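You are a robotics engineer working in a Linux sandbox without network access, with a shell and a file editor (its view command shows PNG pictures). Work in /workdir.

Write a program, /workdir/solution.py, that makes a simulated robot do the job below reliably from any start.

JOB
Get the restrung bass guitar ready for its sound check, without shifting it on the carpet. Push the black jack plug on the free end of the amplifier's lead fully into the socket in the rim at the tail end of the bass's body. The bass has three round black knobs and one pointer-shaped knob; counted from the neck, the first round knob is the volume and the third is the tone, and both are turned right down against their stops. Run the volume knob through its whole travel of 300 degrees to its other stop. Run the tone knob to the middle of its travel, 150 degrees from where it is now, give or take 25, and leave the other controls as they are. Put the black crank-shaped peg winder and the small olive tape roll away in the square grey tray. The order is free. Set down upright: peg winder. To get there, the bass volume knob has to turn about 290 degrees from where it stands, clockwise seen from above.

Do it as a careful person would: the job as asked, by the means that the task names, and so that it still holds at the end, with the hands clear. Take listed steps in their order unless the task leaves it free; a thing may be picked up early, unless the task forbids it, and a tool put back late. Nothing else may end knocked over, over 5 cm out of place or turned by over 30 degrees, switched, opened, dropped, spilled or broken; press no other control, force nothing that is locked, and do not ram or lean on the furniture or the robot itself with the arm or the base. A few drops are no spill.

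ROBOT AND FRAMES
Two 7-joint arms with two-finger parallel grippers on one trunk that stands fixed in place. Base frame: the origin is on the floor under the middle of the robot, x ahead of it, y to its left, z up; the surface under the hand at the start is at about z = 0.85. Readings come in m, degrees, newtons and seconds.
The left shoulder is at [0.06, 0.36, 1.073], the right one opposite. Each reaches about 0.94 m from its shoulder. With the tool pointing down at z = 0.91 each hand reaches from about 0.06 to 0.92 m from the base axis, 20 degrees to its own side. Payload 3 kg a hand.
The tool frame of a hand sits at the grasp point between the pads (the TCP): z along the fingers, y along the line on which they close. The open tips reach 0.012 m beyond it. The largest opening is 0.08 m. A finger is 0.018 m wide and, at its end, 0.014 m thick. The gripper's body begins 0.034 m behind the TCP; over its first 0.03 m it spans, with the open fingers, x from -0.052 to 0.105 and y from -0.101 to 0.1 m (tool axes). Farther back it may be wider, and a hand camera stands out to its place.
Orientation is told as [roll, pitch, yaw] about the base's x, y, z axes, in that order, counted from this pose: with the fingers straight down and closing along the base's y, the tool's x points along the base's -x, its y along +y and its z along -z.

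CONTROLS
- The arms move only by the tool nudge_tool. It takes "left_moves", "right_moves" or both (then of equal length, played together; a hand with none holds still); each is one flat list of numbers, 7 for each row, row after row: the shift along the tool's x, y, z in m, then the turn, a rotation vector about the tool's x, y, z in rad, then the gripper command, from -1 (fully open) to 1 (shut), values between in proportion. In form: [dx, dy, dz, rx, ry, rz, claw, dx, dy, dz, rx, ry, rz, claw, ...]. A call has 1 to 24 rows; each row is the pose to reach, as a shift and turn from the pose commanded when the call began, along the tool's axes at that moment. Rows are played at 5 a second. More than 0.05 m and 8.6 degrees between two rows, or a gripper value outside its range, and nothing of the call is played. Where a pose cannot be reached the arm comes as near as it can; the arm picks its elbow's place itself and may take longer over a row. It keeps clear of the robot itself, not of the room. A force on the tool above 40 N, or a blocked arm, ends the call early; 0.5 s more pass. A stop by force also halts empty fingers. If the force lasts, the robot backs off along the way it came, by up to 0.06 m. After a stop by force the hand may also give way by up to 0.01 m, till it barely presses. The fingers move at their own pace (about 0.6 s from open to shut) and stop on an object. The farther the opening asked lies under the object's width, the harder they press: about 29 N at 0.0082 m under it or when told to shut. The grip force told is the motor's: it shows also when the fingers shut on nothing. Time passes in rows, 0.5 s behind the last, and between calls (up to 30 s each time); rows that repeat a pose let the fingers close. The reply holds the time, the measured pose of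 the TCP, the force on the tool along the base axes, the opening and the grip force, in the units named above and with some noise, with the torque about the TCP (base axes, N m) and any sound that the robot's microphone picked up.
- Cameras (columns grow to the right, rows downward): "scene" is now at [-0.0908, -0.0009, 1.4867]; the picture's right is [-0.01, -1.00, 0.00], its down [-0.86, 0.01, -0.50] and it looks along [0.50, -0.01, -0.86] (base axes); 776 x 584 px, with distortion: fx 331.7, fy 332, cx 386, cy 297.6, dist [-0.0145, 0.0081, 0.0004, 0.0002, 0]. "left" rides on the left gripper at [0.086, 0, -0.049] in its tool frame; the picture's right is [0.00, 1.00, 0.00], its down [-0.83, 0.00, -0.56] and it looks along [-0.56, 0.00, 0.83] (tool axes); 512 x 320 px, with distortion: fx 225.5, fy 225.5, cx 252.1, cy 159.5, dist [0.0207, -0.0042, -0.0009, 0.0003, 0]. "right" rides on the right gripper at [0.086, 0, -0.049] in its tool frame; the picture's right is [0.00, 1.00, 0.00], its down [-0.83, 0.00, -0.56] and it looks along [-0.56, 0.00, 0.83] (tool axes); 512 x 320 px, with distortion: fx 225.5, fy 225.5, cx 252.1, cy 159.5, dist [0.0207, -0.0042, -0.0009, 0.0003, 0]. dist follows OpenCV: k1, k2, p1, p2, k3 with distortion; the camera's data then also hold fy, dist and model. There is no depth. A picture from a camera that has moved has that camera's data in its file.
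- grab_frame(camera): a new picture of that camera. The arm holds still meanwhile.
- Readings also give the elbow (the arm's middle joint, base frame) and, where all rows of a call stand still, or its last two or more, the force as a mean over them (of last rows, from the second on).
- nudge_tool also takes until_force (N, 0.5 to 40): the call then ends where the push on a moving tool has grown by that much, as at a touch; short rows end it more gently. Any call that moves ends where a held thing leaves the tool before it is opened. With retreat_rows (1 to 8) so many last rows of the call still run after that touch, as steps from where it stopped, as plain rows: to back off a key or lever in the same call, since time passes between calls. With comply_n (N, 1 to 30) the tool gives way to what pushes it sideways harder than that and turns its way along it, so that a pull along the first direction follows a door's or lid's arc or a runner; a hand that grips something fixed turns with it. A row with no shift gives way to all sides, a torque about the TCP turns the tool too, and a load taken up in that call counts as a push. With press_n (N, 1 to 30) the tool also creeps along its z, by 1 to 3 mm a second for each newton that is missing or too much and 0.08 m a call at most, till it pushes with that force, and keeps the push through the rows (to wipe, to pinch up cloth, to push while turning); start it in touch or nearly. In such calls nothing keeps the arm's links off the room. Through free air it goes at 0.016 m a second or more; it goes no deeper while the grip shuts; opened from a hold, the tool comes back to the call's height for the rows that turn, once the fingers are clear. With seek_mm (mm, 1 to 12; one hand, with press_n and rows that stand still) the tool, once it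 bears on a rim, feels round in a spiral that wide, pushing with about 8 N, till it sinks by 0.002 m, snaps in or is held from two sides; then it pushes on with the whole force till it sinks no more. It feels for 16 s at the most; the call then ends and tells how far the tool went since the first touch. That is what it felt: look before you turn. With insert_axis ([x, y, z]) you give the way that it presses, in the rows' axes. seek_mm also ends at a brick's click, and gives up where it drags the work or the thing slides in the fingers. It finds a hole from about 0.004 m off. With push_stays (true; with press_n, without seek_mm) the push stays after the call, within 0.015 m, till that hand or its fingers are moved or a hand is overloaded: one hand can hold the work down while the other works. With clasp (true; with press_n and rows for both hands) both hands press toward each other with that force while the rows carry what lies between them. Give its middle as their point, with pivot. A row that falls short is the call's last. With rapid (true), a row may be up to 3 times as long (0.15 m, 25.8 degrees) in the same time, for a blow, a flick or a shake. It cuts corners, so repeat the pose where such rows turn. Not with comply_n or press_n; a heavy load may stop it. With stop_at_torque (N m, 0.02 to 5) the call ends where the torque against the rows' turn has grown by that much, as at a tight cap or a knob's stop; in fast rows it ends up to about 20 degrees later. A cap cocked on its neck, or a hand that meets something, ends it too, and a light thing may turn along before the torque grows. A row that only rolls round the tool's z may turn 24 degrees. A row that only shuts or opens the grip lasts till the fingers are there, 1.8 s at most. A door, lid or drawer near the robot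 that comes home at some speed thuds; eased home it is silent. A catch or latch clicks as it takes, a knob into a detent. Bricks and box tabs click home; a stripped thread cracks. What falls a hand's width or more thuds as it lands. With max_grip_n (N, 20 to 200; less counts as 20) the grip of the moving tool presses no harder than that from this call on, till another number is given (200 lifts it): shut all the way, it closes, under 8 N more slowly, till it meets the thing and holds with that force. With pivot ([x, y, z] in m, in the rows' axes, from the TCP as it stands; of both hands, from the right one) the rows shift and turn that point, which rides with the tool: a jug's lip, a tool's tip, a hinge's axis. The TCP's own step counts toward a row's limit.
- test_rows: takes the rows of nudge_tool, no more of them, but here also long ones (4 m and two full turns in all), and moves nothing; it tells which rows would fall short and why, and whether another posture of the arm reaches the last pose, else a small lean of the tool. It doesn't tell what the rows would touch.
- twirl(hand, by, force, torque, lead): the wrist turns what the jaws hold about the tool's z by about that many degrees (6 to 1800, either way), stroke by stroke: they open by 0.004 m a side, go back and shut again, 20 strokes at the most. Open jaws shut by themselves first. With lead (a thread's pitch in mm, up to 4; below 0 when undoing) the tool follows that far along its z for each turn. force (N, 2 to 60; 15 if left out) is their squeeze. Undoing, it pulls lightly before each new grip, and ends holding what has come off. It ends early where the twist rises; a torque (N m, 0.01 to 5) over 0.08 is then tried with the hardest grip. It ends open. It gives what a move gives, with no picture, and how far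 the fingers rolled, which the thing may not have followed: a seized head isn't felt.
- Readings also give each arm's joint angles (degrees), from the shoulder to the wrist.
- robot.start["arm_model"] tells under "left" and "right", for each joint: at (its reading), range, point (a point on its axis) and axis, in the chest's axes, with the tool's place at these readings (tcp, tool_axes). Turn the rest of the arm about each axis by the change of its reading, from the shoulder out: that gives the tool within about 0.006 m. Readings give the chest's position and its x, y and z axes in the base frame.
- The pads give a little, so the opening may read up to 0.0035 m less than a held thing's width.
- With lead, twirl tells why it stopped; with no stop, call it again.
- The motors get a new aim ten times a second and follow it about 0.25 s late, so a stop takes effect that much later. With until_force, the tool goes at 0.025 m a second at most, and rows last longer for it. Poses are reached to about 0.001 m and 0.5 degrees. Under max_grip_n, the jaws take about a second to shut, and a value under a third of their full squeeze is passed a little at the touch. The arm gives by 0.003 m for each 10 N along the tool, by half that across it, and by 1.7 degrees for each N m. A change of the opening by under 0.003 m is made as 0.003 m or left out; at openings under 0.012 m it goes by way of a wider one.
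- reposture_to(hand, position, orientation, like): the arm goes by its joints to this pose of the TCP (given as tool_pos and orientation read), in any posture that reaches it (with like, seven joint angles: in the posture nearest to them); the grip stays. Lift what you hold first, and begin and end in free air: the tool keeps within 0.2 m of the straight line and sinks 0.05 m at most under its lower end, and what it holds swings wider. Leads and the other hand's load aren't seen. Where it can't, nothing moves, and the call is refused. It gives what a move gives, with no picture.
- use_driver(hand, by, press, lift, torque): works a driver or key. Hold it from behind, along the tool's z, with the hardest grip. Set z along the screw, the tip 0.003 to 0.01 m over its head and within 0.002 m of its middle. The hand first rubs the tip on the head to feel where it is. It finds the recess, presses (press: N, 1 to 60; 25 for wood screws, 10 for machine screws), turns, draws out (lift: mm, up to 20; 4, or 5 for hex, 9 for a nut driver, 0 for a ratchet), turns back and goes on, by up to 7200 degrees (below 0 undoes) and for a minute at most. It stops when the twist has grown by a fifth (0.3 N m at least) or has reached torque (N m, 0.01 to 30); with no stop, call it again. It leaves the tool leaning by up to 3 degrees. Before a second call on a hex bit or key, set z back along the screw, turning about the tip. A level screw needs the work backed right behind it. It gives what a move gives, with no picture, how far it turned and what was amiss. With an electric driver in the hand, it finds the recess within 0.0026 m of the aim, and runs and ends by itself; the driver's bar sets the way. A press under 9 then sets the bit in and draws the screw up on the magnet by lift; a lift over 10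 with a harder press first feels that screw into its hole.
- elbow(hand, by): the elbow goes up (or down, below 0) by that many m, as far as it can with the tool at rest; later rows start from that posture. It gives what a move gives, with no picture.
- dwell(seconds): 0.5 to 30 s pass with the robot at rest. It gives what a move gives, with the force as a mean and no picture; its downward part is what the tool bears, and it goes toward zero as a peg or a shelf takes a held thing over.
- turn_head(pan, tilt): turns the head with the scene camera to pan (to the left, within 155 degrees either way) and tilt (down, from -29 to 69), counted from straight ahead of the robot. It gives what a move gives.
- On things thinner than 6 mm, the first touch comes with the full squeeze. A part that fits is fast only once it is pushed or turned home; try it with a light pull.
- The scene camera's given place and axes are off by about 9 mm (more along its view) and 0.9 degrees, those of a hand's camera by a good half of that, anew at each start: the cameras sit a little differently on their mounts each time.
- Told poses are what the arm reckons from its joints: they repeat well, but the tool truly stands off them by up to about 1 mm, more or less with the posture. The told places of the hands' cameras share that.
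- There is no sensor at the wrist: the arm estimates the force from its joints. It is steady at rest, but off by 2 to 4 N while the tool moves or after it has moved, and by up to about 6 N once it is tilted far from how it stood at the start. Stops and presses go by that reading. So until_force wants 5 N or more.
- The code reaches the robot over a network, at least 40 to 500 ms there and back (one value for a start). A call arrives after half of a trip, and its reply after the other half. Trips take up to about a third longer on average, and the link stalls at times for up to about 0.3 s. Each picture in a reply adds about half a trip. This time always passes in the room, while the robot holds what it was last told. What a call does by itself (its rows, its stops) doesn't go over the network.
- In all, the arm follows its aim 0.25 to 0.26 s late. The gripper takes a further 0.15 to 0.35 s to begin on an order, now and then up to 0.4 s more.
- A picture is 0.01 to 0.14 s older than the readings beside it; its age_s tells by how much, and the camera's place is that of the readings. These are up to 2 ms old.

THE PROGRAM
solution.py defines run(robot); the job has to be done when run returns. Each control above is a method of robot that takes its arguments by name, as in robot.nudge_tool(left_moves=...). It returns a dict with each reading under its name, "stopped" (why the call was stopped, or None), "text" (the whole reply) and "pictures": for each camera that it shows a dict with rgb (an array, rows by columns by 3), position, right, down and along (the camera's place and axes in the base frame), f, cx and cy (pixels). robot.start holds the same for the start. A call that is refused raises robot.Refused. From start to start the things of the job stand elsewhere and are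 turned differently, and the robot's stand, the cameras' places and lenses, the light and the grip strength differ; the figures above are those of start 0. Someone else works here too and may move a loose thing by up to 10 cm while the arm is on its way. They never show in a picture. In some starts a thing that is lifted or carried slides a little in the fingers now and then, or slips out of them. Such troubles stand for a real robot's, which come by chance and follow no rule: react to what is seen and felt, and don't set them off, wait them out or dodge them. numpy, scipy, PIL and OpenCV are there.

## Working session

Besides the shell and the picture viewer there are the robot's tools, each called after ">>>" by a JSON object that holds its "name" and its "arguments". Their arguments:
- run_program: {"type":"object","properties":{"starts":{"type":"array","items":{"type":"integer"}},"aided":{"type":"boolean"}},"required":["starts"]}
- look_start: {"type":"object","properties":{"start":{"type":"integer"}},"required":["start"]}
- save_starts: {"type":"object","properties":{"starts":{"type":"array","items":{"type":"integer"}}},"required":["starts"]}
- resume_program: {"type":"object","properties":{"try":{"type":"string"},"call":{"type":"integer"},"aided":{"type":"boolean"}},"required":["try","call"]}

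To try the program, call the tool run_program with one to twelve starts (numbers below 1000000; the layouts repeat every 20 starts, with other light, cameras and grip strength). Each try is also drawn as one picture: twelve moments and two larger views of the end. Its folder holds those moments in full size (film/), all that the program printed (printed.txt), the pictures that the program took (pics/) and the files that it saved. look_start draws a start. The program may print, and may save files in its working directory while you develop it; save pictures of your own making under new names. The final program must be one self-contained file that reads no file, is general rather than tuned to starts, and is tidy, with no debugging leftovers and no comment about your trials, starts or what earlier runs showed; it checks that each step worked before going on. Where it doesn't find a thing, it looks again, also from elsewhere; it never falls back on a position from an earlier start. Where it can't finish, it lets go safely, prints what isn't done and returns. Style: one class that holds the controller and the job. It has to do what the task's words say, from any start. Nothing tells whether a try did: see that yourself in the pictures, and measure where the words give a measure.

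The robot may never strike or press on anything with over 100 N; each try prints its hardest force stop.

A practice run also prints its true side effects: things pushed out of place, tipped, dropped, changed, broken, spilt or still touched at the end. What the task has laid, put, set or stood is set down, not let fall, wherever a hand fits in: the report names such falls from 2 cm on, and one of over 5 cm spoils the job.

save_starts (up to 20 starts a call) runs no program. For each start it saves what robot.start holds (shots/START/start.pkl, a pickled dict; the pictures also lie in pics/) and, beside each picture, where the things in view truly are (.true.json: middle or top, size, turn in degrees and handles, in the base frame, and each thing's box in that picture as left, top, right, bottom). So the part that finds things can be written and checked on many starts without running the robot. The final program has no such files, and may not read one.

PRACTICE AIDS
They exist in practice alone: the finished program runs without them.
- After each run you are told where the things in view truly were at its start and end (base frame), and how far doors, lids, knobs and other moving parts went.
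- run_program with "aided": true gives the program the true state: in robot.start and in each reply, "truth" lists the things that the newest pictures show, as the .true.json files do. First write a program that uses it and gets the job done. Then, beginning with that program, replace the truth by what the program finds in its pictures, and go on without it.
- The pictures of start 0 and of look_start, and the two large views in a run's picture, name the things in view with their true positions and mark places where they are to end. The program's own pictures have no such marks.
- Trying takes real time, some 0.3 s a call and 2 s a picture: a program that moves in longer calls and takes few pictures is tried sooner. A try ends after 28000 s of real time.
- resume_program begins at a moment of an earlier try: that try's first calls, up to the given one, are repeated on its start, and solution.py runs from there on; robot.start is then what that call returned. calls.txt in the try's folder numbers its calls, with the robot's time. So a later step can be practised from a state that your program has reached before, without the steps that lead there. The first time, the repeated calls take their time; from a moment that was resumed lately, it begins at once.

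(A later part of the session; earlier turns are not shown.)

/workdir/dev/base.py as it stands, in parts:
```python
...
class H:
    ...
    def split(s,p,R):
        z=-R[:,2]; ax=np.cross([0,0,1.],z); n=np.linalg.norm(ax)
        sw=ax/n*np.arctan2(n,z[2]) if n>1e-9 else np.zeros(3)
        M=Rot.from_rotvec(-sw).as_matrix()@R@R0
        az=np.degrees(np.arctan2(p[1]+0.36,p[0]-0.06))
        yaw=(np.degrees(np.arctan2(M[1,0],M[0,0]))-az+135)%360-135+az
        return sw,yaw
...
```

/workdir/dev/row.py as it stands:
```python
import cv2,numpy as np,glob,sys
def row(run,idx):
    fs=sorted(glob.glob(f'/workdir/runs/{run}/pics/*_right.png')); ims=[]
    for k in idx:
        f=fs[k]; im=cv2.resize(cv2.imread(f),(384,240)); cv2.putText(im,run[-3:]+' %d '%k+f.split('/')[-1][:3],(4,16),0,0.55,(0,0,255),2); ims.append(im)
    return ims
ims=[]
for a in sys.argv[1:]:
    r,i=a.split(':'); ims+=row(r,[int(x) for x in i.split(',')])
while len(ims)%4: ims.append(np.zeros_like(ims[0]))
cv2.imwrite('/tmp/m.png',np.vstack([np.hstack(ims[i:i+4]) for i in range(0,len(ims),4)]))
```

View /tmp/m1.png

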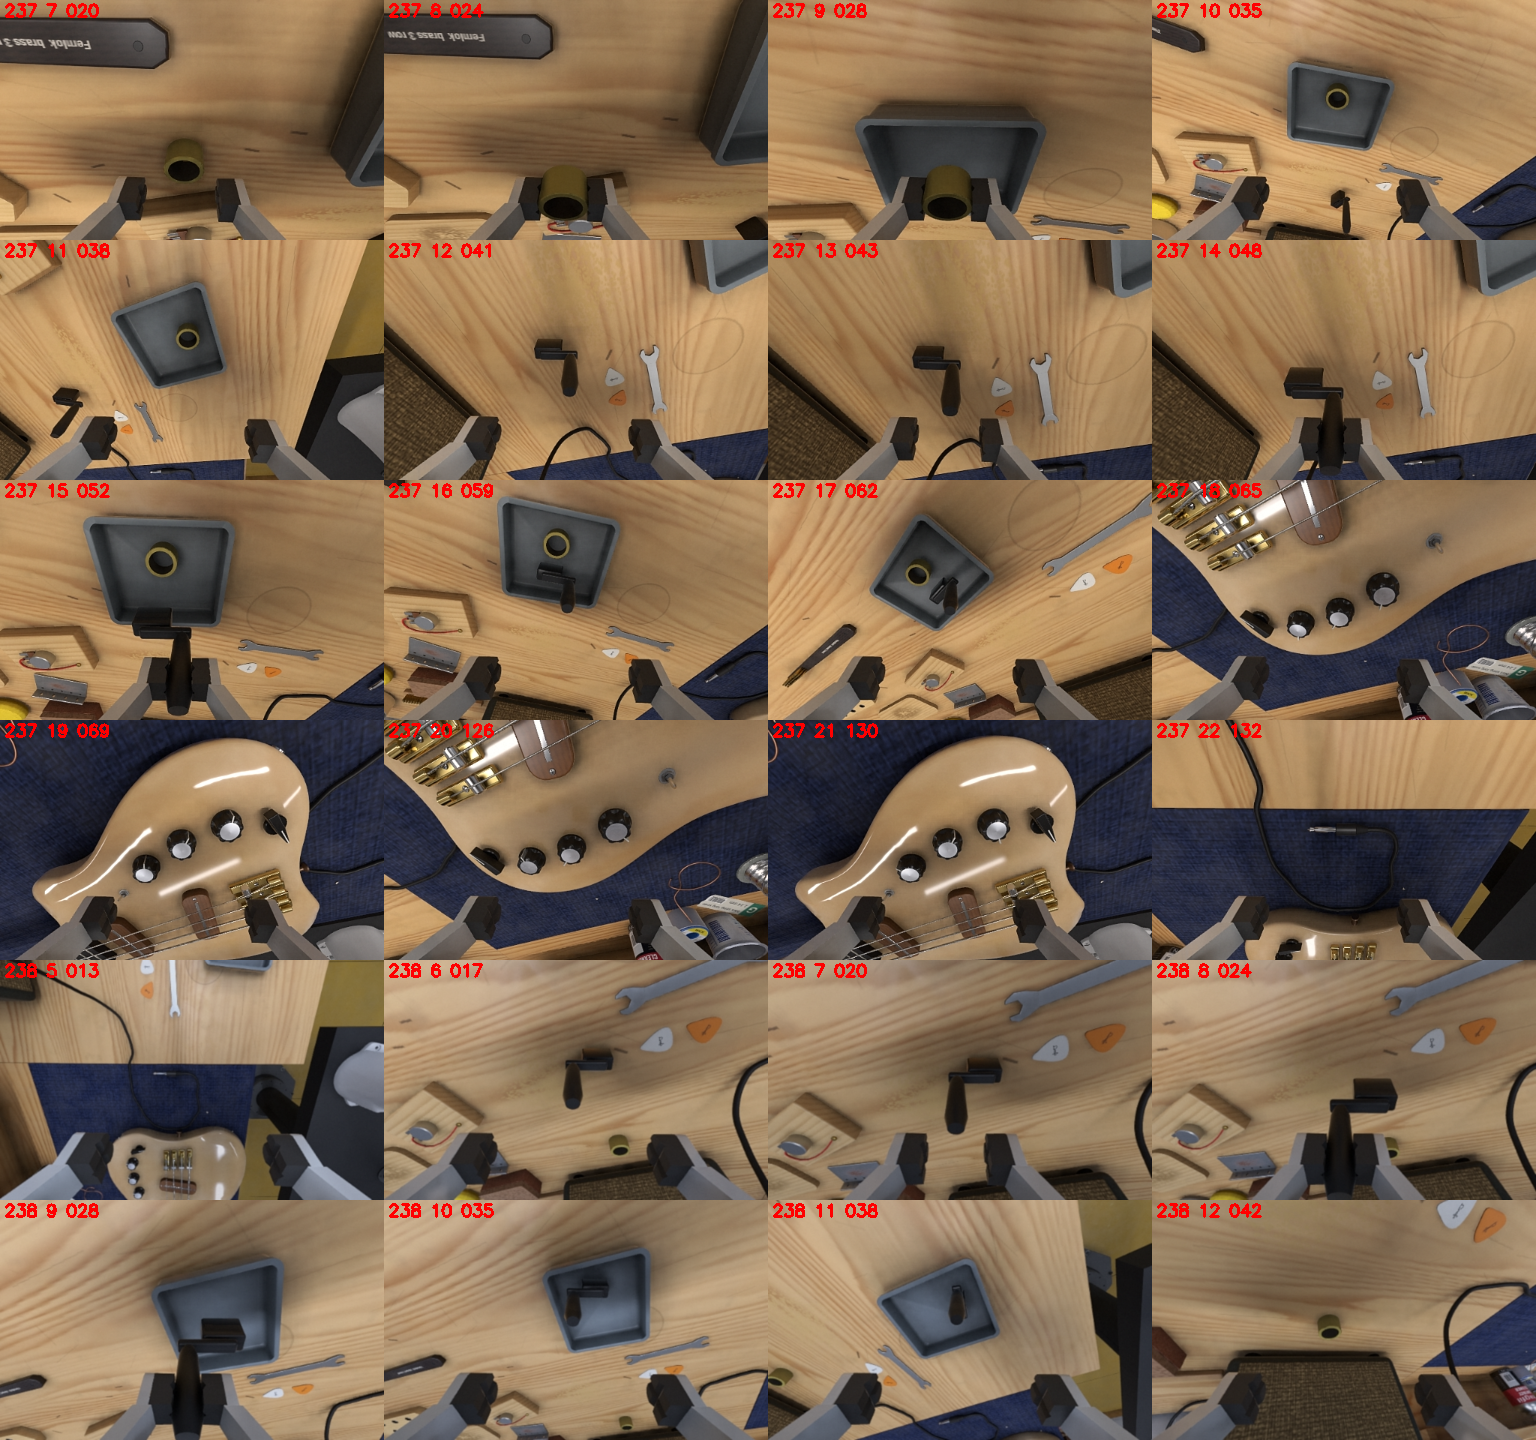

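View /workdir/runs/059_start237/film.png

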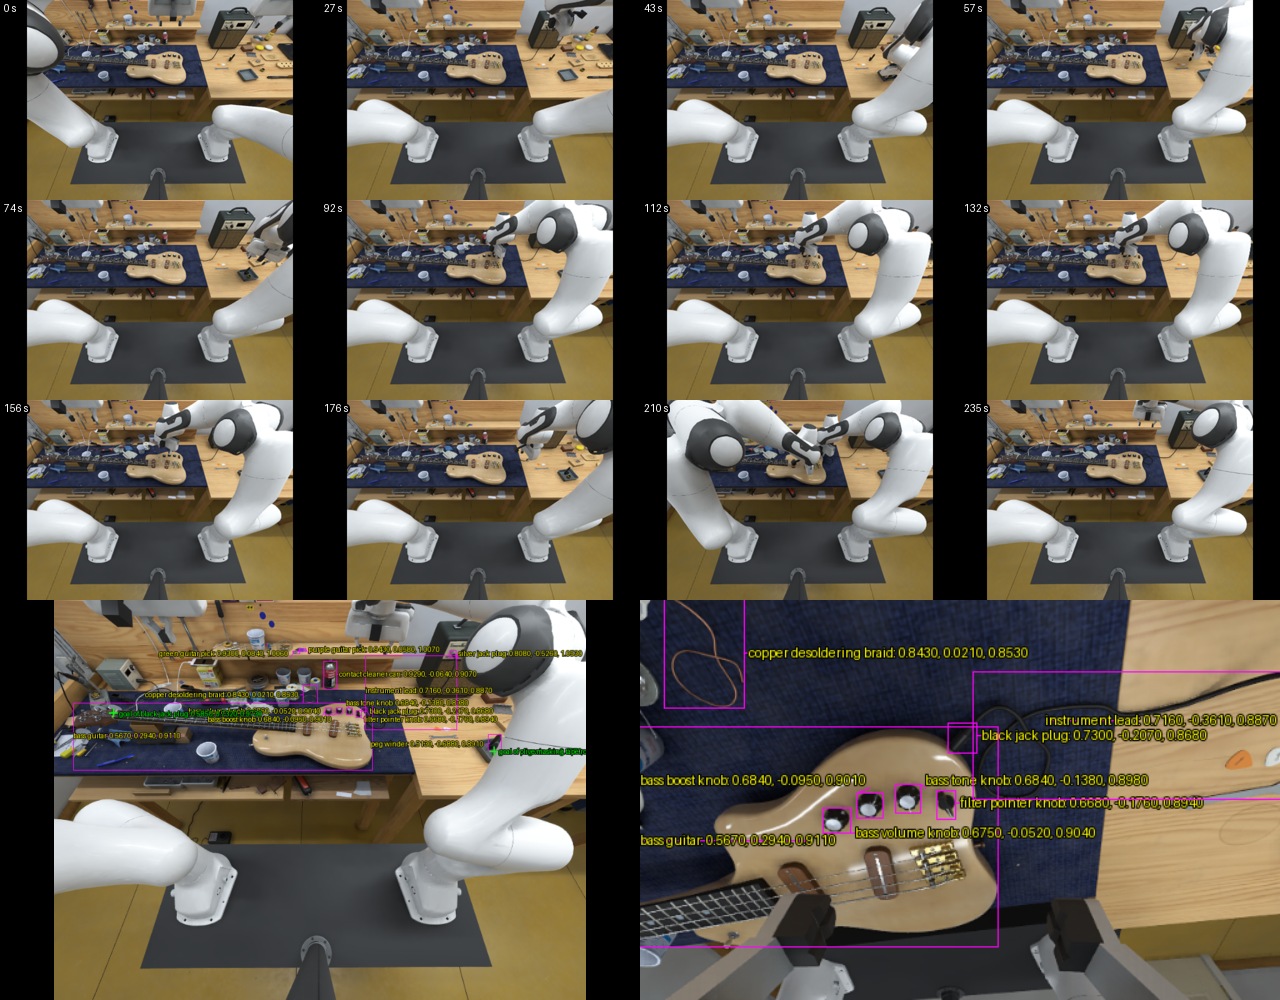

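```bash
cd /workdir/runs; python3 - <<'EOF'
for s in (222,225,237,231):
    t=[float(l.split()[1]) for l in open(f'059_start{s}/calls.txt')]
    k=[l.split()[-1] for l in open(f'059_start{s}/calls.txt')]
    a=56; b=next(i for i in range(a+1,len(k)) if 'grab' in k[i])
    print(s,' '.join(f'{t[i]-t[i-1]:.1f}' for i in range(a,b)))
EOF
```

```text
222 2.5 1.4 1.9 1.7 2.7 1.5 1.7 1.4 2.8 1.3 1.3 0.9 3.7 0.9 2.3 1.7 2.7 1.7 1.7 1.9 2.9 1.7 1.8 1.5 2.8 1.3 1.7 1.6 2.7 1.3 1.7 1.7 3.5 1.3 1.1 1.6 4.9
225 2.4 1.4 1.7 1.6 3.1 1.0 1.5 1.8 2.6 1.6 1.1 0.8 3.6 0.8 1.7 1.6 2.6 1.4 1.5 2.7 2.6 1.8 1.6 1.7 2.6 1.9 1.6 1.9 2.6 1.6 1.6 1.9 4.4 1.3 1.0 2.2 1.0 1.1 1.6 1.0 1.2 1.0 1.4 5.1 0.7
237 2.3 1.6 1.7 1.4 2.6 1.0 1.6 1.4 2.6 1.2 1.1 0.8 3.6 0.8 1.8 1.4 2.6 1.1 1.6 1.4 2.6 1.1 1.6 1.4 2.6 1.1 1.8 1.3 2.7 1.0 1.6 1.4 1.3 1.2 0.7 1.4 3.3 1.2 0.7 1.4 1.0 1.0 0.9 1.7 5.0 0.8
231 2.9 1.7 2.3 1.5 2.9 1.5 1.9 1.5 2.9 1.8 1.3 1.2 4.0 1.1 2.1 1.7 2.9 1.5 1.9 1.5 2.9 1.9 2.0 1.5 2.9 1.6 1.9 1.5 2.9 1.5 1.9 1.5 4.7 1.8 1.3 1.6 1.2 1.3 1.3 1.6 5.4 1.1
```

```bash
cd /workdir/dev; python3 row.py 059_start238:12,13,14,15,16,17,18,19 && cp /tmp/m.png /tmp/m1.png; cmp final_059.py ../solution.py && cmp ../solution.py ../runs/059_start238/solution.py && echo "solution.py is the tested file"; awk 'length>120' ../solution.py | wc -l; grep -n "print(\|open(" ../solution.py
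```

```text
solution.py is the tested file
0
1190:                print(f"Not done: {what}: {trouble}")
```

View /tmp/m1.png

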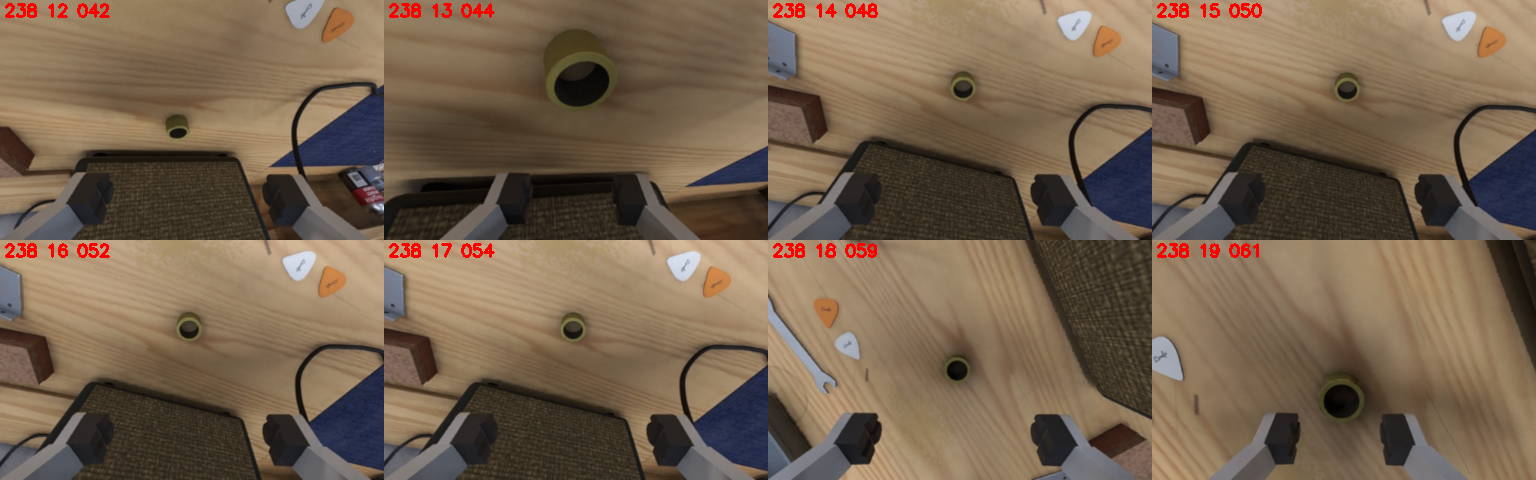

